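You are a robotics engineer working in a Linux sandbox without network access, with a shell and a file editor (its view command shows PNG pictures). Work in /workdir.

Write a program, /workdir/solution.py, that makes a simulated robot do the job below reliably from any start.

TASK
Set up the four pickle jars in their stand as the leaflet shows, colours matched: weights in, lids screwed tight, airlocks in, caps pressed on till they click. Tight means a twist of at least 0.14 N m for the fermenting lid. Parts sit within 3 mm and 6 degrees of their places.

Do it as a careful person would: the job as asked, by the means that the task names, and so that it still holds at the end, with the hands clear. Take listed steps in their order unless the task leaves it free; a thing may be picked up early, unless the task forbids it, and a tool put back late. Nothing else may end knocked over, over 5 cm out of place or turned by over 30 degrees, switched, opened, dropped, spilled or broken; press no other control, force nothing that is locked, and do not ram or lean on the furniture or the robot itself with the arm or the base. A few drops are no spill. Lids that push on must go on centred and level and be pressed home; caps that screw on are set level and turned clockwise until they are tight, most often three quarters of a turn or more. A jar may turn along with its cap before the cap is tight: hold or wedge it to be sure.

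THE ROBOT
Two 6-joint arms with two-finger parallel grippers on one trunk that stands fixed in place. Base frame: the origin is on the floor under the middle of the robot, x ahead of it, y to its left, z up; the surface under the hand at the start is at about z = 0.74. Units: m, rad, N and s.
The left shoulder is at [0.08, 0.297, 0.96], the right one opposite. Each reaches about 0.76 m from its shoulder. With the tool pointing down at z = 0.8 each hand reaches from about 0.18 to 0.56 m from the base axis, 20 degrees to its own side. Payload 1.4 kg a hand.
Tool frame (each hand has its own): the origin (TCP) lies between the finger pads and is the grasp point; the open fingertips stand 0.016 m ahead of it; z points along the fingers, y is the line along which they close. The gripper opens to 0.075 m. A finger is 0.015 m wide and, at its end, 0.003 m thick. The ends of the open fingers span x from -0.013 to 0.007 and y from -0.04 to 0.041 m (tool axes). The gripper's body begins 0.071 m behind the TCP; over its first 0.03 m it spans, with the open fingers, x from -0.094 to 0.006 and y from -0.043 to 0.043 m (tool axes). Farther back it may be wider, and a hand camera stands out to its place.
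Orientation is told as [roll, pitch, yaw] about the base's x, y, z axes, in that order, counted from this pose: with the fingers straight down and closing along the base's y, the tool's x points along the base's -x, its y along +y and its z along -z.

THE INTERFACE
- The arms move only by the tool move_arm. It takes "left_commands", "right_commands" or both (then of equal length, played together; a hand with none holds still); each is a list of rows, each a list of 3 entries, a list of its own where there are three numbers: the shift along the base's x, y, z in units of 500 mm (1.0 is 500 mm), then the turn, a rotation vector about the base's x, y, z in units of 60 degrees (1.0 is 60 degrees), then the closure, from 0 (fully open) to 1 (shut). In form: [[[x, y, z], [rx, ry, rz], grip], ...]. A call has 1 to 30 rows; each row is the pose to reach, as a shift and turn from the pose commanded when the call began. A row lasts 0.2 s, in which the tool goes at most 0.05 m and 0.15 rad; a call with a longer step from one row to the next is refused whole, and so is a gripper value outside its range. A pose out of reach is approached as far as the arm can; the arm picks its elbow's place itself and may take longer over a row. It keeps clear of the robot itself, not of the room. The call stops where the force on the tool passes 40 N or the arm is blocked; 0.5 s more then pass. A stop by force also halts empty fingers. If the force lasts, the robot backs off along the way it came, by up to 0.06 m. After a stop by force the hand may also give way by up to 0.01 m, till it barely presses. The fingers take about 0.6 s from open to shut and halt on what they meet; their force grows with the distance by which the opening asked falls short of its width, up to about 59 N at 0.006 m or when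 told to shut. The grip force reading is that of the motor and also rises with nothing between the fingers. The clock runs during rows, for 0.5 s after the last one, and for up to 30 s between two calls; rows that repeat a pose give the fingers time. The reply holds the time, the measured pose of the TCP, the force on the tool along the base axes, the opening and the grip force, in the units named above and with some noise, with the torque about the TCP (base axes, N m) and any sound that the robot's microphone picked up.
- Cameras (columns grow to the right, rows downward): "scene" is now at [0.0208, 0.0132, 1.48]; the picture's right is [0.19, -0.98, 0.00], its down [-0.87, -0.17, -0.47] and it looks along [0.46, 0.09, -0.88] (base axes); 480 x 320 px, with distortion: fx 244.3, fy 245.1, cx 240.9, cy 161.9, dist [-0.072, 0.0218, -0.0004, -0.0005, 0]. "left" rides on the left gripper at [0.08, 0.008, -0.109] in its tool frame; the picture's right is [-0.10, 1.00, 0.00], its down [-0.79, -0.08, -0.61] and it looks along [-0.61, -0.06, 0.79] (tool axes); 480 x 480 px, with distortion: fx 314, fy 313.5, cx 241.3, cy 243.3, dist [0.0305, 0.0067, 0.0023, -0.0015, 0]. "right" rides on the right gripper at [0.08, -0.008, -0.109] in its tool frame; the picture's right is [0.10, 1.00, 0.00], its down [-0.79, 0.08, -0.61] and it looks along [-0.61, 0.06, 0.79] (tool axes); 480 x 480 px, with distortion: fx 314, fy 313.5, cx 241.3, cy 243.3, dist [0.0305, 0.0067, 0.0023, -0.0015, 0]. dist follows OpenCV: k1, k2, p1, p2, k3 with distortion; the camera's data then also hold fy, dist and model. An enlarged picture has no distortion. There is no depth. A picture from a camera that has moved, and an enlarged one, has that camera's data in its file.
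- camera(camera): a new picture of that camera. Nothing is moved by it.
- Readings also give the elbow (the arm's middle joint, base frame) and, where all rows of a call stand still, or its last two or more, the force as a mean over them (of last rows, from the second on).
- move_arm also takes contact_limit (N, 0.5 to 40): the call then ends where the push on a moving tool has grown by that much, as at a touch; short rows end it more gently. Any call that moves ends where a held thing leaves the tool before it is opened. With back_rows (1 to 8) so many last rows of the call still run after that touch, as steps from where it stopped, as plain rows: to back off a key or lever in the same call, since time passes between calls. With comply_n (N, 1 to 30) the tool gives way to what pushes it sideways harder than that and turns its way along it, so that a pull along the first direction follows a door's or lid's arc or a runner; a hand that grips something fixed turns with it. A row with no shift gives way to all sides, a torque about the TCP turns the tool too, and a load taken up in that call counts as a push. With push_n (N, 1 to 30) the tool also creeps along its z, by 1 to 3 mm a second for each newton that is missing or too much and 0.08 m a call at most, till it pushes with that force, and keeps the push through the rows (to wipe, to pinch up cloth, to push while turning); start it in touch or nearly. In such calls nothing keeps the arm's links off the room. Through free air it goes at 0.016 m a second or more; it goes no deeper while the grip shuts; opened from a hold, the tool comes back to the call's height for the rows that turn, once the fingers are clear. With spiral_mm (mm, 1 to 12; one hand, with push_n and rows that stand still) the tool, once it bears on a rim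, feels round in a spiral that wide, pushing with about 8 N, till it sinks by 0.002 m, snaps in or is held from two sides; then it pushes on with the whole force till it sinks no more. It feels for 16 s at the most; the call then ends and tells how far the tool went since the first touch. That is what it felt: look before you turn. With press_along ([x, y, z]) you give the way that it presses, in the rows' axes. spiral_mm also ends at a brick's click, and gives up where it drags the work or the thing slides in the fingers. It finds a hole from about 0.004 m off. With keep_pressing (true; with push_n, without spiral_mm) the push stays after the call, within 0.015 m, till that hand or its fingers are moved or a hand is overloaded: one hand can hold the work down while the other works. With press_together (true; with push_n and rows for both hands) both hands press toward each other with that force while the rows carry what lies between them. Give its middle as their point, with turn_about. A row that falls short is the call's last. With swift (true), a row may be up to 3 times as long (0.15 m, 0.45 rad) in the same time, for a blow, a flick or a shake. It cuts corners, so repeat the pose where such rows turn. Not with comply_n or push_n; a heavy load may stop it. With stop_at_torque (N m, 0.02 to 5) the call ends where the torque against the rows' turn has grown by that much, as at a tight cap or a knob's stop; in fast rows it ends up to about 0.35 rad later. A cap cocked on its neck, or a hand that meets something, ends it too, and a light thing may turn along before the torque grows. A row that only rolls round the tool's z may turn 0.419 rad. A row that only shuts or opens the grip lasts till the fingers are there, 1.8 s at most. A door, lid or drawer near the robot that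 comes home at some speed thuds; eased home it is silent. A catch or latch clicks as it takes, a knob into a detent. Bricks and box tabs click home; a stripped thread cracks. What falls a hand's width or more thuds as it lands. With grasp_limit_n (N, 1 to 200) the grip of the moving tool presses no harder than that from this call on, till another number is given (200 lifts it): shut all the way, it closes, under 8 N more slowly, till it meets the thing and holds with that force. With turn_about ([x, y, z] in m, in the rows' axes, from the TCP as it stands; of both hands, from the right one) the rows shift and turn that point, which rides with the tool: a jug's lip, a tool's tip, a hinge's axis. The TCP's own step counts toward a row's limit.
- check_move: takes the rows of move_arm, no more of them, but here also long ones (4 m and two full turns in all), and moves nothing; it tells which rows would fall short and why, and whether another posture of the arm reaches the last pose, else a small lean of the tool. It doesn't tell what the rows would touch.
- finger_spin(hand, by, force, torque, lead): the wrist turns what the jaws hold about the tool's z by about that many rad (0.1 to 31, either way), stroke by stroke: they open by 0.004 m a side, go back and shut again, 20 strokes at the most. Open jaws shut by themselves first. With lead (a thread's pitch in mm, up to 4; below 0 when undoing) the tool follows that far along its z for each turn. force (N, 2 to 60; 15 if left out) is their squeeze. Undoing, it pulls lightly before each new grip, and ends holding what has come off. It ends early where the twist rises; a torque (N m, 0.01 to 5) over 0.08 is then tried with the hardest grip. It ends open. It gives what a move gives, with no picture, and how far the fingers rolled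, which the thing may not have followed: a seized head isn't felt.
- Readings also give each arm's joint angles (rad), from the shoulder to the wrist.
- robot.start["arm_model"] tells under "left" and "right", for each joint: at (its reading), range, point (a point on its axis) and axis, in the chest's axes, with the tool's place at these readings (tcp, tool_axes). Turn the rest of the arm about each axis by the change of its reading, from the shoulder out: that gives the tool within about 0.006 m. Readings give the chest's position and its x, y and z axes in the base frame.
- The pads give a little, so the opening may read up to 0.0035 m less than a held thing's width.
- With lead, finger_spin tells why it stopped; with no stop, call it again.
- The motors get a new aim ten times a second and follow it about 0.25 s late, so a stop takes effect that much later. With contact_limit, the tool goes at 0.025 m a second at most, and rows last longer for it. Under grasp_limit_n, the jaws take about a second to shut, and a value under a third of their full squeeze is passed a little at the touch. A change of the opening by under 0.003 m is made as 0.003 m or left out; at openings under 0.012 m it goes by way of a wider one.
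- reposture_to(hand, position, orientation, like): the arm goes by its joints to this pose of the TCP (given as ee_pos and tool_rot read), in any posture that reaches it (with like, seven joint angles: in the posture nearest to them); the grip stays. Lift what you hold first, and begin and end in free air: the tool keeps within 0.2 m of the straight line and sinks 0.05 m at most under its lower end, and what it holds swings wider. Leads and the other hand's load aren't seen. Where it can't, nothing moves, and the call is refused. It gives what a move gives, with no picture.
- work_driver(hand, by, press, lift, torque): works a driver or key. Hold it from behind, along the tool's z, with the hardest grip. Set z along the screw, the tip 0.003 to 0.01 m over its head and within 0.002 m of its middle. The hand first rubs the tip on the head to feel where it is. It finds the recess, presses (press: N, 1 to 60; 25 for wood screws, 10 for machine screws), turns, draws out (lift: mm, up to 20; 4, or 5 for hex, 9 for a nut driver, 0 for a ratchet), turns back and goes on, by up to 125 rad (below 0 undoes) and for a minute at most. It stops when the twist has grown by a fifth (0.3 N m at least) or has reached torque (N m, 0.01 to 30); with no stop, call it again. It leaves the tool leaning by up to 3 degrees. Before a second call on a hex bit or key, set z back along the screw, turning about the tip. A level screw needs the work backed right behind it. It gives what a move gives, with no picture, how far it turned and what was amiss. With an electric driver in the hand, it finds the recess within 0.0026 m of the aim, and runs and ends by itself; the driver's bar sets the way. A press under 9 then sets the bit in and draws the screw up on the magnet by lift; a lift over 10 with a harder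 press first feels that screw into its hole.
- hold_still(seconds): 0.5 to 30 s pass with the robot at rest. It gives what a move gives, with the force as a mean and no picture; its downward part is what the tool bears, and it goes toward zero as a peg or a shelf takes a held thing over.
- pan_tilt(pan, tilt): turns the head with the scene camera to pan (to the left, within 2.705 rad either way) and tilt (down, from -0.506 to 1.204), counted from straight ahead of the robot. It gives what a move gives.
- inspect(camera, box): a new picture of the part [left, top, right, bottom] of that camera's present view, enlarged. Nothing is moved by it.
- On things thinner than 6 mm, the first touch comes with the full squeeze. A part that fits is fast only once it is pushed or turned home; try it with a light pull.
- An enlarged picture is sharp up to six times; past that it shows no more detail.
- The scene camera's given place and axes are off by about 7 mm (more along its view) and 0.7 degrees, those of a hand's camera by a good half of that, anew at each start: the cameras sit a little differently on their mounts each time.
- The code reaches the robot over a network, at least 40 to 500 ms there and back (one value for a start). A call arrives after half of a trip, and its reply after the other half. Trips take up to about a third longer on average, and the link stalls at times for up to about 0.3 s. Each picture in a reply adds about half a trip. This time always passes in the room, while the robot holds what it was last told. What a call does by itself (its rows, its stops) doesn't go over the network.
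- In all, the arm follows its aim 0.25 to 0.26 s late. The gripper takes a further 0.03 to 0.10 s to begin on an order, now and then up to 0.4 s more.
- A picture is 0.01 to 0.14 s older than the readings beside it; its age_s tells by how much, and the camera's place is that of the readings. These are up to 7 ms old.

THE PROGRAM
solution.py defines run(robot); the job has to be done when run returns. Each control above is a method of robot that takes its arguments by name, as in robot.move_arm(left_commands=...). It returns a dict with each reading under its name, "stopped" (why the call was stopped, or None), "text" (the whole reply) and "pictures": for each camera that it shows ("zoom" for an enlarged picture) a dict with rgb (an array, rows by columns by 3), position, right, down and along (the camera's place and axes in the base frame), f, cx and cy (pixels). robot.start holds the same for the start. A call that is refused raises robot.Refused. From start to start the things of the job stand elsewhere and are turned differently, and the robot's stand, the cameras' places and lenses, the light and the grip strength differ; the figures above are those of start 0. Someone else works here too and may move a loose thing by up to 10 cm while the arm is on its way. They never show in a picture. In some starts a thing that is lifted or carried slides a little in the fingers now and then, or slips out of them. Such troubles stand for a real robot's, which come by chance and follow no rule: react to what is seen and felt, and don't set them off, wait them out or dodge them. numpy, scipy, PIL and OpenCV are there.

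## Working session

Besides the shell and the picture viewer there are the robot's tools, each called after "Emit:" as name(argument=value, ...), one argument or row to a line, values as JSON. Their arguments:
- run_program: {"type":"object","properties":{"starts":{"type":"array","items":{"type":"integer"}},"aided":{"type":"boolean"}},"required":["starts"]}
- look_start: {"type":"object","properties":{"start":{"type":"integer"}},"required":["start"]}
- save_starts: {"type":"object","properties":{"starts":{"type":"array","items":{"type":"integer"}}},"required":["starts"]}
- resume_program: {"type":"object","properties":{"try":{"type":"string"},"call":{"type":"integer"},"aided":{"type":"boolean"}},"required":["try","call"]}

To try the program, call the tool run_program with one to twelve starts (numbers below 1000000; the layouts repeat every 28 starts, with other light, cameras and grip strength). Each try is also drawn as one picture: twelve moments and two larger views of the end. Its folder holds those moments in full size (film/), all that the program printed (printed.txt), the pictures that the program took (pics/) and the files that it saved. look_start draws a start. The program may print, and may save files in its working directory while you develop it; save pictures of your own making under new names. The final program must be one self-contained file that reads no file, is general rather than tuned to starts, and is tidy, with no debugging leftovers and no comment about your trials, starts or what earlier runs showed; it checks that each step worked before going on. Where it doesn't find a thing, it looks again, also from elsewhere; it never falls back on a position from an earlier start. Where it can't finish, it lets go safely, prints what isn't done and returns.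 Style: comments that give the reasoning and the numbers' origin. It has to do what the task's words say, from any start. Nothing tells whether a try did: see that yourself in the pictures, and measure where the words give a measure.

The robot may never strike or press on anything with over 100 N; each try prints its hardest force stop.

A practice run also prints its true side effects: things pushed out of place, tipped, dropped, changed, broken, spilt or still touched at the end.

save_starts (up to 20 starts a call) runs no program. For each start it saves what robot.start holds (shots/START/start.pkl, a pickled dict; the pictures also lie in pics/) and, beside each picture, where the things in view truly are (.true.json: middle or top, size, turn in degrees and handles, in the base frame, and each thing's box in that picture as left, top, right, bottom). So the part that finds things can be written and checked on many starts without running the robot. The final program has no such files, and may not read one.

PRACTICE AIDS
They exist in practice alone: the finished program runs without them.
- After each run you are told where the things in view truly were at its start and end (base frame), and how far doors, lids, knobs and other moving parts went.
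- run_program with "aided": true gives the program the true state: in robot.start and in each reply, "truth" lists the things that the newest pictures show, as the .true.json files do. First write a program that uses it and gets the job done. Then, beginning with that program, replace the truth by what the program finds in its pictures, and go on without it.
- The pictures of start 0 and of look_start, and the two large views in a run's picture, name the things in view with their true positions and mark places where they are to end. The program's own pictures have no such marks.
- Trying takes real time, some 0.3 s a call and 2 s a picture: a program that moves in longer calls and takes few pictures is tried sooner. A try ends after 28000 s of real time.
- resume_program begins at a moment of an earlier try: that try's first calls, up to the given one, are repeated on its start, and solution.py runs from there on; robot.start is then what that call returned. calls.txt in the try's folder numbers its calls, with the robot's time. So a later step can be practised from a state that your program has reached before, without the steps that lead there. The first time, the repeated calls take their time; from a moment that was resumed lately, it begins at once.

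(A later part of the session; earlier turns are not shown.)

```bash
cd /workdir && cat src/f_survey.py
```

```text
# ------------------------------------------------------------------------------------------------
# Looking: finding things that are not yet known, and measuring those that are.
# ------------------------------------------------------------------------------------------------

SEEN = 0.42  # the share of its edges that confirms a known thing
FOUND, KEPT = 0.48, 0.42  # the vote that proves a new one, and the one that keeps it
# For each kind: the height and the radius of the patch of colour that hints at it.
HINT = {"jar": (0.07, 0.02), "lid": (0.016, 0.028), "weight": (0.009, 0.018), "airlock": (0.046, 0.011),
        "cap": (0.013, 0.015)}


def likeness(rgb, paint):
    """From 0 to 1: how near each pixel is to a paint. Hue varies least with the light, so it counts most."""
    hue, strength, value = cv2.split(cv2.cvtColor(rgb.astype(np.float32) + 4, cv2.COLOR_RGB2HSV))
    own_hue, own_strength, own_value = cv2.cvtColor(np.float32([[paint]]) + 4, cv2.COLOR_RGB2HSV)[0, 0]
    off = (np.square(((hue - own_hue + 180) % 360 - 180) / 20 * min(1.0, own_strength / 0.45))
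           + np.square((strength - own_strength) / (0.13 + 0.22 * own_strength)) + np.square(np.log(value / own_value) / 0.4))
    return np.exp(-0.5 * off)


def disc(radius):
    return cv2.getStructuringElement(cv2.MORPH_ELLIPSE, (2 * int(radius) + 1,) * 2)


def largest_patch(mask):
    count, labels, stats, _ = cv2.connectedComponentsWithStats(mask.astype(np.uint8))
    return labels == (1 + np.argmax(stats[1:, cv2.CC_STAT_AREA]) if count > 1 else -1)


def pixels_of(mask):
    return np.argwhere(mask)[:, ::-1]


def patches(picture, paint, radius, where=True):
    """Pixels in the middle of patches of this colour and about this radius, the plainest first."""
    size = radius * picture.f / norm(picture.on_plane(picture.size * [0.5, 0.6], TABLE_Z) - picture.pose.p)
    alike = cv2.GaussianBlur(likeness(picture.rgb, paint) * ((picture.hidden == 0) & where), (0, 0), 0.55 * size)
    peaks = pixels_of((alike > 0.2) & (alike >= cv2.dilate(alike, np.ones((2 * int(size) + 1,) * 2))))
    return peaks[np.argsort(-alike[peaks[:, 1], peaks[:, 0]])]


def lying(point, heading, kind):
    """The pose of a thing on its side, with its middle over point and its top toward heading."""
    R = about(2, heading) @ about(1, np.pi / 2)
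    return Pose(np.r_[point[:2], TABLE_Z + RADIUS[kind]] - R[:, 2] * HEIGHT[kind] / 2, R)


def envelope(kind, margin=0.0):
    """Points round a thing's foot and top, in its own frame."""
    return np.array([[(RADIUS[kind] + margin) * np.cos(a), (RADIUS[kind] + margin) * np.sin(a), z]
                     for a in np.arange(8) * np.pi / 4 for z in (-margin, HEIGHT[kind] + margin)])


def resting(picture, kind, pose):
    """The pose on the table that looks the same in this picture."""
    pixel = picture.project(pose(UP * HEIGHT[kind] / 2))
    if is_lying(pose):
        return lying(picture.on_plane(pixel, TABLE_Z + RADIUS[kind]), np.arctan2(*pose.z[1::-1]), kind)
    return Pose(picture.on_plane(pixel, TABLE_Z + HEIGHT[kind] / 2) - UP * HEIGHT[kind] / 2)


def agreement(picture, kind, colour, pose, others):
    """From 0 to 1: how well the colours within a thing's outline are those expected."""
    corners = picture.project(pose(envelope(kind)))
    pixels = lattice(*np.linspace(corners.min(0), corners.max(0), 24).T, [0])[:, :2]
    pixels = pixels[picture.shows(pixels)]
    if len(pixels) < 40:
        return 0.0
    rays, behind = picture.rays(pixels), picture.backdrop(picture.on_plane(pixels, TABLE_Z))
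    expected = cast(picture.pose.p, rays, [(kind, colour, pose)] + others, behind)[1]
    own = np.abs(expected - cast(picture.pose.p, rays, others, behind)[1]).sum(1) > 1
    off = (picture.sample(pixels[:, None], 0.8)[:, 0] - expected @ OPPONENT.T)[own] / (45, 25, 35)
    return float(np.exp(-0.5 * np.square(off).sum(1)).mean()) if own.any() else 0.0


class Block:
    """An obstacle: a rectangle (middle, heading, half sides), widened by radius, solid up to top."""

    def __init__(self, middle, heading, half, top, radius=0.0):
        self.middle, self.heading, self.half = np.array(middle[:2], float), heading, np.array(half, float)
        self.top, self.radius = top, radius

    @classmethod
    def around(cls, points, top):
        middle, sides, angle = cv2.minAreaRect(points[:, :2].astype(np.float32))
        return cls(middle, angle * DEG, np.array(sides) / 2, top)

    def outside(self, points):
        """How far the points lie outside it, seen from above; negative within."""
        over = np.abs((np.asarray(points)[..., :2] - self.middle) @ about(2, self.heading)[:2, :2]) - self.half
        return np.linalg.norm(np.maximum(over, 0), axis=-1) + np.minimum(over.max(-1), 0) - self.radius


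def block_of(thing):
    pose = thing.pose
    if thing.kind == "stand":
        return Block(pose((STAND_LOW + STAND_HIGH) / 2), np.arctan2(*pose.R[1::-1, 0]), (STAND_HIGH - STAND_LOW)[:2] / 2,
                     TABLE_Z + STAND_HIGH[2])
    height, radius = HEIGHT[thing.kind], RADIUS[thing.kind]
    if is_lying(pose):
        return Block(thing.middle, np.arctan2(*pose.z[1::-1]), (height / 2, radius), thing.middle[2] + radius)
    return Block(thing.middle, 0, (0, 0), pose.p[2] + height, radius)


class World:
    def __init__(self, robot, arm_type):
        self.robot, self.belief = robot, Belief()
        self.arms = {hand: arm_type(self, hand, robot.start) for hand in SIDE}
        self.stand = Thing(self.belief, "stand")
        self.things = [self.stand] + [Thing(self.belief, kind, colour if kind in ("jar", "lid") else None)
                                      for kind in HEIGHT for colour in COLOURS]
        self.head = self.leaflet = self.rack = None
        self.table = Block((0.6, 0), 0, (0.35, 0.7), TABLE_Z)  # a first guess, until it is seen

    def known(self, kind=None):
        return [thing for thing in self.things if thing.local is not None and kind in (None, thing.kind)]

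    def read(self, reading):
        for arm in self.arms.values():
            arm.read(reading)

    def scene(self, without=None):
        return [(thing.kind, thing.colour, thing.pose) for thing in self.known() if thing is not without]

    def enlarge(self, camera, box):
        return self.robot.inspect(camera=camera.hand, box=box)["pictures"]["zoom"]

    def prepare(self, data, camera):
        """Mark where the robot hides the view, and even out the light by the table's colour."""
        picture = Picture(data)
        picture.pose, picture.backdrop = camera.view()[0], self.backdrop
        hulls = [hull for arm in self.arms.values() for hull in arm.hulls(arm is not camera)]
        for hull in hulls + [PLATE] * (camera is self.head):
            picture.hide(hull)
        grid = lattice(np.arange(8, picture.size[0], 12), np.arange(8, picture.size[1], 12), [0])[:, :2].astype(int)
        grid = grid[picture.shows(grid) & (self.table.outside(picture.on_plane(grid, TABLE_Z)) < -0.02)]
        colours = picture.rgb[grid[:, 1], grid[:, 0]].astype(float)
        colours = colours[(colours[:, 2] > 1.12 * colours[:, 0]) & (colours[:, 2] > colours[:, 1])]
        if len(colours) > 60:  # the table's sheen shifts its colour, so only half of a cast is taken out
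            gain = np.log(PAINT["table"] / np.median(colours, axis=0))
            camera.gain = np.exp(np.clip((gain + gain.mean()) / 2, -0.6, 0.9))
        # Burnt-out white has to stay white, so the curve bends at the middle.
        curve = np.dstack([np.interp(np.arange(256), (0, 150 / max(gain, 1), 255), (0, 150 * min(gain, 1), 255))
                           for gain in camera.gain])
        picture.rgb = cv2.LUT(picture.rgb, curve.astype(np.uint8))
        return picture

    def backdrop(self, points):
        """The colour seen toward these points of the table's plane: the table's, or that of leaflet and walls."""
        pale = self.table.outside(points) > 0
        if self.leaflet:
            pale |= self.leaflet.outside(points) < -0.005
        return np.where(pale[:, None], np.array(PAINT["wall"], float), PAINT["table"])

    def through_hand(self, arm):
        picture = self.prepare(self.enlarge(arm, [0, 0, 480, 480]), arm)
        arm.calibrate_mount(picture)
        return picture

    def through_head(self, point, zoom):
        return self.prepare(self.enlarge(self.head, self.head.box(point, zoom)), self.head)

    def panorama(self):
        """The table in six enlarged pictures, joined into one."""
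        head = self.head
        f, centre, size = 2.9 * head.f, np.array([800.0, 340.0]), (1600, 690)
        joined, filled = np.zeros(size[::-1] + (3,), np.uint8), np.zeros(size[::-1], bool)
        for left, top in itertools.product((8, 162, 316), (58, 166)):
            data = self.enlarge(head, [left, top, left + 162, top + 110])
            tile = self.prepare(data, head)
            move = np.c_[f / tile.f * np.eye(2), centre - f / tile.f * tile.centre]
            tile = cv2.warpAffine(np.dstack([tile.rgb, 255 - 255 * tile.hidden]), move, size)
            whole = tile[..., 3] == 255
            joined[whole], filled = tile[whole, :3], filled | whole
        picture = Picture(dict(data, rgb=joined, f=f, cx=centre[0], cy=centre[1]))
        picture.pose, picture.backdrop, picture.hidden[~filled] = head.pose, self.backdrop, 1
        return picture

    def measure(self, picture, camera, thing, slack=0.003):
        """Fit a known thing and learn from it. True if seen, False if surely not there, else None."""
        eye, eye_slopes = camera.view()
        picture.pose = eye
        pose, slopes = thing.frame()
        distance = (thing.middle - eye.p) @ eye.z
        slopes = slopes - carried(eye_slopes, pose.p - eye.p)
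        # No fit is trusted beyond 0.15 mm plus a quarter of a pixel.
        floor = 1.5e-4 + 0.25 * distance / picture.f
        floor = np.diag([floor] * 3 + [floor / (0.15 if thing is self.stand else 0.03)] * 3) ** 2
        expected = slopes @ self.belief.cov @ slopes.T + floor
        prior = 2 * expected + thing.freedom(slack)
        radius = min(70, 2 * np.sqrt(np.trace(prior[:3, :3]) / 2) * picture.f / distance)
        fit = Fit(picture, thing.kind, thing.colour, pose, self.scene(thing), prior, radius)
        trace("   ", camera.hand, thing, fit.count, round(fit.in_view, 2), round(fit.score, 2), np.round(pose.twist_to(fit.pose) * ([1e3] * 3 + [57] * 3), 1))
        # The wider the search, the better a chance match can be; the stand's straight edges match easily.
        least = 0.75 if thing is self.stand else np.interp(radius * distance / picture.f, (0.015, 0.04), (SEEN, 0.65))
        if fit.count < 20 or fit.score < least:
            clear = fit.in_view > 0.7 and fit.count >= 40 and self.unhidden(eye, thing)
            return False if clear else None
        pull = fit.information @ pose.twist_to(fit.pose) + fit.pull
        jump = np.linalg.solve(np.eye(6) + fit.information @ expected, pull)
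        if jump @ expected @ jump > 16:  # more than four sigmas: the thing itself must have shifted
            thing.loosen(thing.freedom(slack))
        blunt = np.linalg.inv(np.eye(6) + fit.information @ floor)
        self.belief.update(slopes, blunt @ fit.information, blunt @ pull)
        return True

    def unhidden(self, eye, thing):
        if thing is self.stand:
            return False
        points = thing.pose(lattice((-0.7, 0.7), (-0.7, 0.7), (0.2, 0.9)) * [RADIUS[thing.kind], RADIUS[thing.kind], HEIGHT[thing.kind]])
        depth = cast(eye.p, unit(points - eye.p), self.scene(thing))[0]
        return np.mean(depth > np.linalg.norm(points - eye.p, axis=1)) > 0.7

    def observe(self, picture, camera, first=(), most=21):
        """Measure the things in view, the given ones first, then the plainest. Returns each one's verdict."""
        def plainness(thing):
            return norm(thing.middle - picture.pose.p) / RADIUS.get(thing.kind, 0.1)

        def in_view(thing):
            margin = -0.6 * picture.f * RADIUS.get(thing.kind, 0.2) / norm(thing.middle - picture.pose.p)
            pixel = picture.project(thing.middle)
            return ((thing.middle - picture.pose.p) @ picture.pose.z > 0.05
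                    and (pixel > margin).all() and (pixel < picture.size - margin).all())

        rest = sorted((thing for thing in self.known() if thing not in first), key=plainness)
        chosen = [thing for thing in list(first) + rest if in_view(thing)][:most]
        return {thing: self.measure(picture, camera, thing) for thing in chosen}

    def align(self, picture, arm):
        """Large corrections are not linear, so a first pass only brings an arm's model near the truth.

        Round things of a colour of their own come first: a wide search can't mistake them."""
        cov, head, poses = self.belief.cov.copy(), self.head.pose, [thing.local for thing in self.things]
        self.observe(picture, arm, self.known("lid") + self.known("jar"), 7)
        self.belief.cov, self.head.pose = cov, head
        for thing, pose in zip(self.things, poses):
            thing.local = pose

    def map_room(self, picture):
        """The table, and the white leaflet that stands on it."""
        top = (likeness(picture.rgb, PAINT["table"]) > 0.55).astype(np.uint8)
        top = largest_patch(cv2.morphologyEx(top, cv2.MORPH_OPEN, disc(3)))
        self.table = Block.around(picture.on_plane(pixels_of(top), TABLE_Z), TABLE_Z)
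        paper = ((likeness(picture.rgb, PAINT["white"]) > 0.45) & self.over_table(picture)).astype(np.uint8)
        paper = cv2.morphologyEx(paper, cv2.MORPH_CLOSE, disc(3))
        paper = largest_patch(cv2.morphologyEx(paper, cv2.MORPH_OPEN, np.ones((7, 45))))  # wider than any part
        if paper.sum() > 2000:
            hull = picture.on_plane(cv2.convexHull(pixels_of(paper))[:, 0], TABLE_Z)
            sides = [(a, b) for a, b in zip(hull, np.roll(hull, 1, 0)) if a[0] + b[0] < 2 * hull[:, 0].max() - 0.08]
            a, b = max(sides, key=lambda side: abs(side[0][1] - side[1][1]))  # its foot
            R = rot(swing(EYE[1], (a - b) * np.sign(a[1] - b[1])))
            foot = (hull - a) @ R
            ends = foot[foot[:, 0] < 0.04, 1]
            self.leaflet = Block(a + R @ [0.1, (ends.min() + ends.max()) / 2, 0], np.arctan2(R[1, 0], R[0, 0]),
                                 (0.105, np.ptp(ends) / 2 + 0.01), TABLE_Z + 0.4)

    def over_table(self, picture):
        return (self.table.outside(picture.floor()) < -0.01) & (picture.hidden == 0)

    def find_rack(self, picture):
        """The low, dark wooden rack is whatever brown on the table no known thing accounts for."""
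        red, blue = picture.rgb[..., 0], picture.rgb[..., 2]
        brown = ((red > blue) & (red < 190) & self.over_table(picture)).astype(np.uint8)
        for thing in self.known()[1:]:
            cv2.fillConvexPoly(brown, cv2.convexHull(picture.project(thing.pose(envelope(thing.kind, 0.005))).astype(np.int32)), 0)
        for block in filter(None, (self.leaflet, block_of(self.stand))):
            brown[block.outside(picture.floor()) < 0.03] = 0
        count, labels, stats, middles = cv2.connectedComponentsWithStats(cv2.morphologyEx(brown, cv2.MORPH_OPEN, disc(4)))
        areas = stats[:, cv2.CC_STAT_AREA] * (np.arange(count) > 0)
        if areas.max() > 600:
            pieces = np.flatnonzero((areas > 250) & (np.abs(middles - middles[np.argmax(areas)]) < (190, 40)).all(1))
            self.rack = Block.around(picture.on_plane(pixels_of(np.isin(labels, pieces)), TABLE_Z + 0.015), TABLE_Z + 0.028)
            length = np.argmax(self.rack.half)  # it is 0.23 m long; either end may be the hidden one
            self.rack.half[length] = max(self.rack.half[length], 0.23 - self.rack.half[length])

    def find_stand(self, picture):
        """Its outer labels, a green and a purple patch at the right distance, give a guess to fit."""
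        ends = [picture.on_plane(patches(picture, PAINT[colour], 0.007)[:20], TABLE_Z + STAND_HIGH[2])
                for colour in (COLOURS[0], COLOURS[-1])]
        fits = []
        for first, last in itertools.product(*ends):
            if abs(norm(last - first) - np.ptp(list(POCKET_X.values()))) < 0.04:
                R = about(2, np.arctan2(*(last - first)[1::-1]))
                guess = Pose((first + last) / 2 - R @ [0, LABEL_Y, STAND_HIGH[2]], R)
                fits.append(Fit(picture, "stand", None, guess, [], spread(0.02, 0.01, DEG, 0.05), 20))
        best = max(fits, key=lambda fit: fit.score, default=None)
        trace("stand", best and best.score, len(fits))
        if best and best.score > FOUND:
            flat = Pose(picture.on_plane(picture.project(best.pose.p), TABLE_Z), rot(swing(best.pose.z, UP)) @ best.pose.R)
            self.stand.put(flat, sliding("stand", flat, 0.03))

    def hints(self, picture, kind, colour):
        """Points of the table over which a patch of this thing's colour lies."""
        paint = PICKLE[colour] if kind == "jar" else PAINT[colour or {"weight": "clay", "cap": "orange"}.get(kind, "white")]
        height, radius = HINT[kind]
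        pale = self.leaflet and kind in ("airlock", "weight")  # these would merge with the paper
        peaks = patches(picture, paint, radius, self.leaflet.outside(picture.floor()) > 0 if pale else True)
        points = picture.on_plane(peaks, TABLE_Z + height)
        free = self.table.outside(points) < -0.005
        if self.leaflet:
            free &= self.leaflet.outside(points) > 0
        if pale:  # before the leaflet only the lower part shows against the table
            cut = self.leaflet.outside(picture.on_plane(peaks, TABLE_Z)) < 0.025
            return np.vstack([points[free], picture.on_plane(peaks[free & cut], TABLE_Z + height / 2)])
        return points[free]

    def taken(self, kind, pose):
        """Whether a thing at this pose would lie within a known one."""
        axis = pose(np.outer((0.1, 0.5, 0.9), UP) * HEIGHT[kind])
        return any(thing.holder is None and block_of(thing).outside(axis).min() < 0.5 * RADIUS[kind] for thing in self.known())

    def try_hint(self, picture, kind, colour, point):
        """Poses at which a thing near this point fits the picture, upright or on its side."""
        reach = picture.f / norm(point - picture.pose.p)
        guess = Pose(np.r_[point[:2], TABLE_Z])
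        fits = [Fit(picture, kind, colour, guess, self.scene(), spread(0.015, 0.003, DEG), 0.018 * reach)]
        if fits[0].score < 0.8 and kind in ("airlock", "jar"):
            point = picture.on_plane(picture.project(point), TABLE_Z + RADIUS[kind])
            guesses = [lying(point, heading, kind) for heading in np.arange(0, 360, 15) * DEG]
            edges = [Edges(picture, kind, colour, guess, [], 24) for guess in guesses]
            scores = np.array([each.search(0.028 * reach)[1] if len(each) > 12 else 0 for each in edges])
            fits += [Fit(picture, kind, colour, guesses[i], self.scene(), spread(0.015, 0.003, DEG, 0.2), 0.028 * reach)
                     for i in np.argsort(-scores)[:2] if scores[i] > 0.35]
        poses = [resting(picture, kind, fit.pose) for fit in fits if fit.score > SEEN and fit.count >= 40]
        return [pose for pose in poses if self.table.outside(pose.p) < 0 and not self.taken(kind, pose)]

    def vote(self, pictures, kind, colour, pose, others):
        """How well edges and colours bear a pose out, over all pictures that show it."""
        total, weights = 0.0, 0.1
        for picture in pictures:
            radius = 0.005 * picture.f / norm(pose.p - picture.pose.p)
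            fit = Fit(picture, kind, colour, pose, others, spread(0.002, 0.001, 0.5 * DEG), radius)
            weight = min(1.0, fit.count / 100)
            if weight:
                total += weight * np.sqrt(fit.score * agreement(picture, kind, colour, fit.pose, others))
                weights += weight
        return total / weights - 0.05 * is_lying(pose)

    def review(self, pictures):
        """Give up loose things that these pictures, taken together, don't bear out."""
        for thing in self.known()[1:]:
            vote = self.vote(pictures, thing.kind, thing.colour, thing.pose, self.scene(thing))
            trace("  review", thing, thing.pose.p, round(vote, 2))
            if thing.seat is None and vote < KEPT:
                thing.forget()

    def search(self, pictures):
        """Try the missing things at their hints. Plain ones go first, so that they can't pass for others."""
        for kinds, least in ((("lid", "cap", "weight"), FOUND + 0.08), (("jar", "airlock", "lid", "cap", "weight"), FOUND)):
            for kind, colour in dict.fromkeys((t.kind, t.colour) for kind in kinds for t in self.things if t.kind == kind):
                vacant = [t for t in self.things if (t.kind, t.colour) == (kind, colour) and t.local is None]
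                poses = [pose for picture in pictures if vacant for point in self.hints(picture, kind, colour)[:16]
                         if not self.taken(kind, Pose(point)) for pose in self.try_hint(picture, kind, colour, point)]
                votes = [self.vote(pictures, kind, colour, pose, self.scene()) for pose in poses]
                for i in np.argsort(votes)[::-1]:
                    trace("  cand", kind, colour, round(votes[i], 2), least, poses[i].p, is_lying(poses[i]), len(vacant))
                    if vacant and votes[i] > least and not self.taken(kind, poses[i]):
                        vacant.pop().put(poses[i], sliding(kind, poses[i], 0.004))
```

```bash
cd /workdir && cat src/e_world.py; cat x3.py x1.py xl.py dev.py mk.py tr.sh
```

```text
# ------------------------------------------------------------------------------------------------
# One Kalman filter holds all that is uncertain: the cameras' mounts, how each arm truly differs
# from its readings, and where each thing is, on the table or in a hand.
# ------------------------------------------------------------------------------------------------

def carried(slopes, offset):
    """Twists of a rigid body (in columns), told at a point that lies offset from the former one."""
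    return np.vstack([slopes[:3] - skew(offset) @ slopes[3:], slopes[3:]])


def both(R):
    return np.kron(np.eye(2), R)


def spread(across, up, tilt, spin=0.0):
    return np.diag(np.square([across, across, up, tilt, tilt, spin]))


class Belief:
    SIZE = 6 + 2 * 30 + 21 * 6  # the head, two arms, the stand and twenty parts

    def __init__(self):
        self.parts, self.used, self.cov = [], 0, np.zeros((self.SIZE, self.SIZE))

    def add(self, part, sigmas):
        slot = slice(self.used, self.used + len(sigmas))
        self.cov[slot, slot] = np.diag(np.square(sigmas))
        self.parts.append(part)
        self.used = slot.stop
        return slot

    def slopes(self, slot, block):
        slopes = np.zeros((len(block), self.SIZE))
        slopes[:, slot] = block
        return slopes

    def fade(self, slot, keep, fresh):
        """Keep that share of each of these errors, and add this covariance."""
        self.cov[slot] *= np.reshape(keep, (-1, 1))
        self.cov[:, slot] *= keep
        self.cov[slot, slot] += fresh

    def define(self, slot, slopes, fresh):
        """These errors are from now on slopes @ errors, plus new ones of this covariance."""
        rows = slopes @ self.cov
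        self.cov[slot], self.cov[:, slot] = rows, rows.T
        self.cov[slot, slot] = rows @ slopes.T + fresh

    def update(self, slopes, information, pull):
        """Take in a measurement of slopes @ errors; pull is information @ what was measured."""
        cross = self.cov @ slopes.T
        gain = cross @ np.linalg.inv(np.eye(len(pull)) + information @ slopes @ cross)
        change = gain @ pull
        self.cov -= gain @ information @ cross.T
        self.cov = (self.cov + self.cov.T) / 2
        for part in self.parts:
            part.correct(change[part.slot])


class Head:
    """The scene camera. The head stays still, so its error is one twist."""
    hand = "scene"

    def __init__(self, belief, data):
        self.belief, self.pose = belief, Picture(data).told
        self.f, self.centre, self.bend = data["f"], np.array([data["cx"], data["cy"]]), data["dist"][:2]
        self.size = np.array(data["rgb"].shape[1::-1])
        self.slot = belief.add(self, [0.008] * 3 + [0.8 * DEG] * 3)
        self.gain = np.ones(3)

    def correct(self, change):
        self.pose = self.pose.nudged(change)

    def view(self):
        return self.pose, self.belief.slopes(self.slot, np.eye(6))

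    def box(self, point, zoom):
        """The part of the plain, distorted picture that lies round a point."""
        local = self.pose.inv()(point)
        flat = local[:2] / local[2]
        pixel = self.centre + self.f * flat * np.polyval([self.bend[1], self.bend[0], 1], flat @ flat)
        half = self.size / (2 * zoom)
        pixel = np.clip(pixel, half, self.size - half)
        return [int(v) for v in np.r_[pixel - half, pixel + half]]


class Thing:
    """local is its pose in the base frame or, while it is held, in the tool's; None while unknown."""

    def __init__(self, belief, kind, colour=None):
        self.belief, self.kind, self.colour = belief, kind, colour
        self.local = self.holder = self.seat = None  # seat: the colour of its place, once it is there
        self.slot = belief.add(self, np.zeros(6))

    def __str__(self):
        return " ".join(filter(None, (self.colour, self.kind)))

    def correct(self, change):
        if self.local is not None:
            self.local = self.local.nudged(change)

    @property
    def pose(self):
        return self.local if self.holder is None else self.holder.tool @ self.local

    def frame(self):
        """Its pose, and how that changes with the errors."""
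        if self.holder is None:
            return self.local, self.belief.slopes(self.slot, np.eye(6))
        tool, slopes = self.holder.frame()
        pose = tool @ self.local
        return pose, carried(slopes, pose.p - tool.p) + self.belief.slopes(self.slot, both(tool.R))

    def put(self, pose, doubt, holder=None):
        """It is now at this pose; doubt is a covariance. Both in the base frame."""
        self.holder, self.local = holder, pose if holder is None else holder.tool.inv() @ pose
        self.loosen(doubt, 0.0)

    def rest(self, pose, doubt, beside):
        """It is let go at this pose, known to that covariance against beside (a thing or an arm)."""
        origin, slopes = beside.frame()
        self.holder, self.local = None, pose
        self.belief.define(self.slot, carried(slopes, pose.p - origin.p), doubt)

    def forget(self):
        self.local = self.holder = self.seat = None

    def loosen(self, doubt, keep=1.0):
        axes = np.eye(6) if self.holder is None else both(self.holder.tool.R)
        self.belief.fade(self.slot, keep, axes.T @ doubt @ axes)

    def freedom(self, shift):
        """The covariance of the ways it can have moved, by about that much."""
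        if self.holder is not None or self.seat is not None:
            return spread(shift, shift, shift / 0.08)
        return sliding(self.kind, self.local, shift)

    @property
    def middle(self):
        return self.pose(UP * HEIGHT.get(self.kind, 0.0) / 2)


def is_lying(pose):
    return abs(pose.z[2]) < 0.7


def sliding(kind, pose, shift):
    """The covariance of a thing that rests on the table; turning shows only on long ones."""
    turns = kind == "stand" or is_lying(pose)
    return spread(shift, 1e-4, 0.1 * DEG, turns * shift / (0.2 if kind == "stand" else 0.03))


class ArmModel:
    """Where a hand truly is. errors: a twist of the arm's base, each joint's offset, its give under
    torque, and a play that is new whenever that joint has moved. Spreads are from calibration."""
    PLAY = np.array([0.12, 0.07, 0.07, 0.1, 0.1, 0.1]) * DEG

    def __init__(self, belief, hand, reading):
        self.belief, self.hand, self.load, self.gain = belief, hand, 0.0, np.ones(3)
        self.errors, self.tips = np.zeros(24), []
        self.errors[4] = -1.0 * DEG
        self.errors[12:18] = np.array([0, 0.04, 0.08, 0.3, 0.15, 0.15]) * DEG
        sigmas = np.r_[0.012, 0.005, 0.005, np.array([0.4, 0.5, 0.4, 0.6, 0.6, 0.6, 2.8, 2.8, 2.8]) * DEG,
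                       0.6 * self.errors[12:18], self.PLAY, [0.004] * 3, [0.4 * DEG] * 3]
        self.slot = belief.add(self, sigmas)
        self.q = joints_for(hand, self.read_pose(reading))
        self.mount = self.read_pose(reading).inv() @ Picture(reading["pictures"][hand]).told
        self.read(reading)

    def read_pose(self, reading):
        R = Rotation.from_euler("xyz", reading[self.hand + "_tool_rot"]).as_matrix()
        return Pose(reading[self.hand + "_ee_pos"], R @ TOOL_DOWN)

    def read(self, reading):
        q = joints_for(self.hand, self.read_pose(reading))
        keep = np.exp(-np.maximum(np.abs(q - self.q) - 0.001, 0) / 0.03)
        self.errors[18:] *= keep
        start = self.slot.start
        self.belief.fade(slice(start + 18, start + 24), keep, np.diag((1 - keep ** 2) * self.PLAY ** 2))
        self.q, self.width = q, reading[self.hand + "_width"]
        self.force, self.torque = (np.array(reading[self.hand + key]) for key in ("_ft_force", "_ft_torque"))
        self.correct(np.zeros(30))

    def correct(self, change):
        self.errors += change[:24]
        self.mount = self.mount.nudged(change[24:])
        self.base = Pose().turned_about(yaw_axis(self.hand), self.errors[3:6]).moved(self.errors[:3])
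        self.posture = Posture(self.hand, self.q + self.deflection(self.q))
        self.tool = self.base @ self.posture.tool

    def deflection(self, q):
        return self.errors[6:12] + self.errors[12:18] * Posture(self.hand, q).gravity(self.load) + self.errors[18:]

    def joints(self, tool):
        """The readings at which the tool truly has this pose."""
        q = joints_for(self.hand, self.base.inv() @ tool)
        return q - self.deflection(q)

    def posture_for(self, tool, slack):
        """The arm's posture with the tool at this pose, or None if a joint is over slack beyond its bounds."""
        q = joints_for(self.hand, self.base.inv() @ tool)
        read = q - self.errors[6:12]
        if q[2] > JOINT_LOW[2] - slack and (read > JOINT_LOW - slack).all() and (read < JOINT_HIGH + slack).all():
            return Posture(self.hand, q)
        return None

    def frame(self):
        joint = both(self.base.R) @ self.posture.slopes(self.posture.tool.p)
        block = np.c_[carried(np.eye(6), self.tool.p - yaw_axis(self.hand)), joint,
                      joint * self.posture.gravity(self.load), joint, np.zeros((6, 6))]
        return self.tool, self.belief.slopes(self.slot, block)

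    def mount_slopes(self, block):
        return self.belief.slopes(slice(self.slot.stop - 6, self.slot.stop), block)

    def view(self):
        tool, slopes = self.frame()
        eye = tool @ self.mount
        return eye, carried(slopes, eye.p - tool.p) + self.mount_slopes(both(tool.R))

    def hulls(self, with_links):
        """Convex parts that may hide things from a camera."""
        parts = [self.tool(finger_points(self.width, side, 0.002)) for side in (1, -1)] + [self.tool(BODY)]
        if with_links:
            ball = LINK_RADIUS * unit(lattice(*[(-1, 0, 1)] * 3))
            joints = np.vstack([self.base(self.posture.points[1:5]), self.tool([-0.044, 0, -0.1])])
            parts += [self.tool(CAMERA), self.tool(BRACKET)]
            parts += [np.vstack([a + ball, b + ball]) for a, b in zip(joints, joints[1:])]
        return parts

    def fingertips(self):
        return self.tool(FINGERTIP * [[1, 1, 1], [1, -1, 1]] + np.outer([1, -1], [0, self.width / 2, 0]))

    def find_fingertips(self, picture):
        """Pixels of the ends of the two dark fingers, or None."""
        grey = cv2.GaussianBlur(picture.rgb.max(2).astype(np.float32), (0, 0), 0.7)
        steps = np.arange(-0.014, 0.014, 1e-4)
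        found = []
        for tip in self.fingertips():
            end, back = picture.project([tip, tip - 0.03 * self.tool.z])
            along = unit(end - back) * picture.f / ((tip - picture.pose.p) @ picture.pose.z)
            at = end + steps[:, None, None] * along + steps[:, None] * along[::-1] * [1, -1]
            patch = cv2.remap(grey, at.astype(np.float32), None, cv2.INTER_LINEAR)
            dark, light = np.percentile(patch[:30], 15), np.median(patch[-60:])
            labels = cv2.connectedComponents((patch < (dark + light) / 2).astype(np.uint8))[1]
            if light < 1.4 * dark or not labels[0].any():
                return None
            rows, columns = np.nonzero(labels == np.bincount(labels[0][labels[0] > 0]).argmax())
            last = rows > rows.max() - 15
            found.append(at[rows[last], columns[last]].mean(0))
        return np.array(found)

    def calibrate_mount(self, picture):
        """The open fingertips tie the camera to the fingers, once three pictures agree on where they show."""
        pixels = self.find_fingertips(picture) if self.tips is not None and self.width > 0.0735 else None
        if pixels is None:
            return
        self.tips.append(pixels)
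        alike = [each for each in self.tips if np.abs(each - pixels).max() < 1.2]
        if len(alike) < 3:
            return
        self.tips = None
        for _ in range(2):  # twice, since the first correction is too large to be linear
            eye = picture.pose = self.view()[0]
            tips = self.fingertips()
            expected = picture.project(tips)
            block = np.zeros((4, 6))
            for i, twist in enumerate(1e-4 * both(self.tool.R).T):
                picture.pose = eye.nudged(twist)
                block[:, i] = (picture.project(tips) - expected).ravel() / 1e-4
            self.belief.update(self.mount_slopes(block), np.eye(4), (np.mean(alike, axis=0) - expected).ravel())
def fix(job):
    for a in job.world.arms.values():
        if not hasattr(a,'friction'): a.friction=np.ones(6)
    return job
def tru(name,near):
    T=next(d['truth'] for _,_,_,d in Logged.me.log[::-1] if d.get('truth'))
    c=[x for x in T if x['name'].endswith(name) and norm(np.array(x['centre'][:2])-near[:2])<0.035]
    return '%s %s y%.0f t%.0f'%(name,c[0]['centre'],c[0]['yaw'],c[0]['tilt']) if c else name+' ?'
def main(robot):
    job=fix(restore(STATE)); W=job.world; job.survey()
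    thing,colour,leg=job.plan('lid'); trace('PLAN',thing,leg.grasp); arm=leg.grasp.arm
    job.pick(thing,leg); over=job.bring(thing,colour,leg,0.0006)
    jar=job.seated('jar',colour); c=jar.pose.p
    def rep(tag): trace('REP',tag,'z %.1f'%((thing.pose.p[2]-c[2])*1e3),'xy',((thing.pose.p-c)[:2]*1e3).round(1),'F',arm.force,'T',arm.torque,tru('jar',c)[-10:])
    arm.glide(over(-0.008),0.003,free=False); rep('down'); arm.sink(6); rep('sunk')
    grasp=leg.grasp; hs=grasp.sweep(Room(W,job.stack(colour)+[thing]),Pose(thing.pose.p)); total=0; pushes=[14,14,18,18,22,22,26,26,30]; hit=False; now=6
    while pushes:
        y=arm.tool.R[:,1]; h=np.arctan2(y[1],y[0])-np.pi/2; h=hs[-1]+(h-hs[-1]+np.pi/2)%(2*np.pi)-np.pi/2
        while h>hs[-1]+10*DEG and pushes:
            step=min((20 if hit else 45)*DEG,h-hs[-1]); before=arm.tool; push=pushes.pop(0) if hit else 10
            T=job.twist(arm,jar,step,push,now); now=push
            got=-before.twist_to(arm.tool)[5]; total+=got; h-=step; hit|=T>0.11
            rep('%.0f (%.1f of %.1f) push %d'%(total/DEG,got/DEG,step/DEG,push))
        arm.press(0,rows=1+now//4,start=now); now=0; rep('eased'); pose=Pose(np.r_[jar.pose.p[:2],thing.pose.p[2]]); arm.open_to(0.075); thing.rest(pose,spread(0.0005,0.001,0.5*DEG),jar); arm.held=None
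        if not pushes: break
        arm.follow([grasp.tool(pose,x) for x in hs[::-1]]); job.look(arm,[thing,jar])
        arm.settle(Pose(),grasp.tool(thing.pose,hs[0]),0.002); arm.grip(50)
        thing.put(thing.pose,spread(0.001,0.001,DEG),arm); arm.held=thing
    thing.seat=colour; arm.shift(UP*0.05); job.look(arm,[thing,jar],6); trace('REP lid z',thing.pose.p-jar.pose.p); snapshot(job)
    for kind in ('airlock','cap'):
        below=thing
        for other in COLOURS:   # only this jar is ready
            pass
        job.seated=lambda k,cc,_s=Job.seated: _s(job,k,cc) or (True if k==kind and cc!=colour else None)
        for _ in range(3):
            thing,_,leg=job.plan(kind); trace('PLAN',thing,thing.pose.p,leg.grasp,leg.final); arm=leg.grasp.arm
            job.pick(thing,leg)
            if leg.final: break
            job.set_down(thing,leg)
        over=job.bring(thing,colour,leg,0.0005); c=below.pose.p; rep('over')
        arm.glide(over(-0.004),0.003,free=False); rep('down'); now=0
        for f in (2,4,4,7,10,13,16,20,24):
            arm.press(f,2,now); now=f; rep('p%d'%f)
            if f==7: job.look(arm,[thing,below],6); rep('look')
        arm.press(0,6,now); rep('eased'); arm.open_to(HOLD[kind].opening); thing.rest(Pose(thing.pose.p),spread(0.002,0.002,2*DEG),below); arm.held=None; thing.seat=colour
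        arm.shift(UP*0.03); job.look(arm,[thing,below],6); trace('REP rel',thing.pose.p-below.pose.p,thing.pose.z); del job.seated; snapshot(job)
    job.park(arm); W.through_head(thing.middle,6)
def stage(job,kind,most=7):
    while most and not all(job.seated(kind,c) for c in COLOURS):
        most-=1
        try: job.step(kind)
        except Mishap as e:
            trace('MISHAP',e); print(Logged.me.n,e); job.recover()
        snapshot(job)
def main(robot):
    job=Job(robot); job.begin(); snapshot(job)
    stage(job,'jar'); stage(job,'weight')
def fix(job):
    for a in job.world.arms.values():
        if not hasattr(a,'friction'): a.friction=np.ones(6)
    return job
def tru(name,near):
    T=next(d['truth'] for _,_,_,d in Logged.me.log[::-1] if d.get('truth'))
    c=[x for x in T if x['name'].endswith(name) and norm(np.array(x['centre'][:2])-near[:2])<0.035]
    return '%s %s y%.0f t%.0f'%(name,c[0]['centre'],c[0]['yaw'],c[0]['tilt']) if c else name+' ?'


# ---- development harness ----
import pickle, io, base64, zlib, time, traceback
np.set_printoptions(precision=4, suppress=True, linewidth=220)
TRACE = []
class Logged:
    def __init__(s, robot, n=0):
        s.r, s.n, s.log, s.start, s.Refused = robot, n, [], robot.start, robot.Refused
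        Logged.me = s; s.keep('start', {}, robot.start)
    def keep(s, name, k, r):
        d = {a: b for a, b in r.items() if a != 'pictures'}
        d['pictures'] = {c: {a: b for a, b in p.items() if a != 'rgb'} for c, p in r.get('pictures', {}).items()}
        if name in ('camera', 'inspect'):
            cv2.imwrite('p%04d.jpg' % s.n, list(r['pictures'].values())[0]['rgb'][..., ::-1], [1, 95])
        s.log.append((s.n, name, k, d))
    def __getattr__(s, name):
        def call(**k):
            r = getattr(s.r, name)(**k); s.n += 1; s.keep(name, k, r); return r
        return call
def trace(*a):
    TRACE.append('%d ' % Logged.me.n + ' '.join(str(x) for x in a))
class Pk(pickle.Pickler):
    def persistent_id(s, o):
        if isinstance(o, Logged): return 'ROBOT'
        if isinstance(o, type) and globals().get(o.__name__) is o and o.__module__ == Pose.__module__: return o.__name__
class Un(pickle.Unpickler):
    def persistent_load(s, i): return Logged.me if i == 'ROBOT' else globals()[i]
STATES = {}
def snapshot(job):
    b = io.BytesIO(); cov = job.world.belief.cov; Pk(b).dump(job); STATES[Logged.me.n] = zlib.compress(b.getvalue()); trace('SNAP')
def restore(text): return Un(io.BytesIO(zlib.decompress(base64.b64decode(text)))).load()
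def harness(robot, main, n=0):
    r = Logged(robot, n)
    try: main(r)
    except Exception: trace(traceback.format_exc()); print(traceback.format_exc()[-600:])
    finally:
        pickle.dump(r.log, open('log.pkl', 'wb')); pickle.dump(STATES, open('states.pkl', 'wb')); open('trace.txt', 'w').write('\n'.join(TRACE) + '\n')
KIND = {'stand': 'stand', 'jar': 'jar', 'weight': 'weight', 'airlock': 'airlock', 'lid': 'lid', 'cap': 'cap'}
def check(things):
    """aided only: estimate minus truth (mm), with the stand's own error for reference"""
    T = next((d['truth'] for _, _, _, d in Logged.me.log[::-1] if d.get('truth')), None)
    if not T: return
    out = []
    for t in things:
        c = [x for x in T if t.kind == x['name'].split()[-1]]
        if not c: continue
        m = t.pose((0, -0.007, 0.0135)) if t.kind == 'stand' else t.middle
        x = min(c, key=lambda x: norm(np.array(x['centre']) - m))
        if norm(np.array(x['centre']) - m) < 0.03: out.append(f"{t} {np.round((m - x['centre']) * 1e3, 1)} z {x['centre'][2]} tilt {x['tilt']}/{np.degrees(np.arccos(min(1, t.pose.z[2]))):.1f}")
    trace('  TRUTH', '; '.join(out))
RECORDS = []
def record(*a):
    RECORDS.append((Logged.me.n,) + a); pickle.dump(RECORDS, open('records.pkl', 'wb')) if len(RECORDS) % 10 == 0 else None
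"""mk.py final | mk.py exp.py [run call]  (exp.py defines main(robot); with run+call, STATE holds the snapshot)"""
import sys,glob,re,pickle,base64
s=''.join(open(f).read() for f in sorted(glob.glob('/workdir/src/*.py')))
if sys.argv[1]=='final':
    s=re.sub(r'^ *(trace|snapshot|check|record)\(.*\n','',s,flags=re.M)
else:
    s=s.replace('\ndef run(robot):','\ndef run_job(robot):')+open('dev.py').read()+open(sys.argv[1]).read(); n=0
    if len(sys.argv)>2:
        n=int(sys.argv[3]); s+='\nSTATE=%r\n'%base64.b64encode(pickle.load(open(f'runs/{sys.argv[2]}/states.pkl','rb'))[n]).decode()
    s+=f'\ndef run(robot): harness(robot,main,{n})\n'
compile(s,'solution.py','exec'); open('/workdir/solution.py','w').write(s)
#!/bin/bash
# tr.sh run from to [pattern]: trace lines of these calls
awk -v a=$2 -v b=$3 '$1+0>=a && $1+0<=b' runs/$1/trace.txt | grep -v " cand " | grep -- "${4:-.}" | tr -s ' ' | cut -c1-${W:-170}
```

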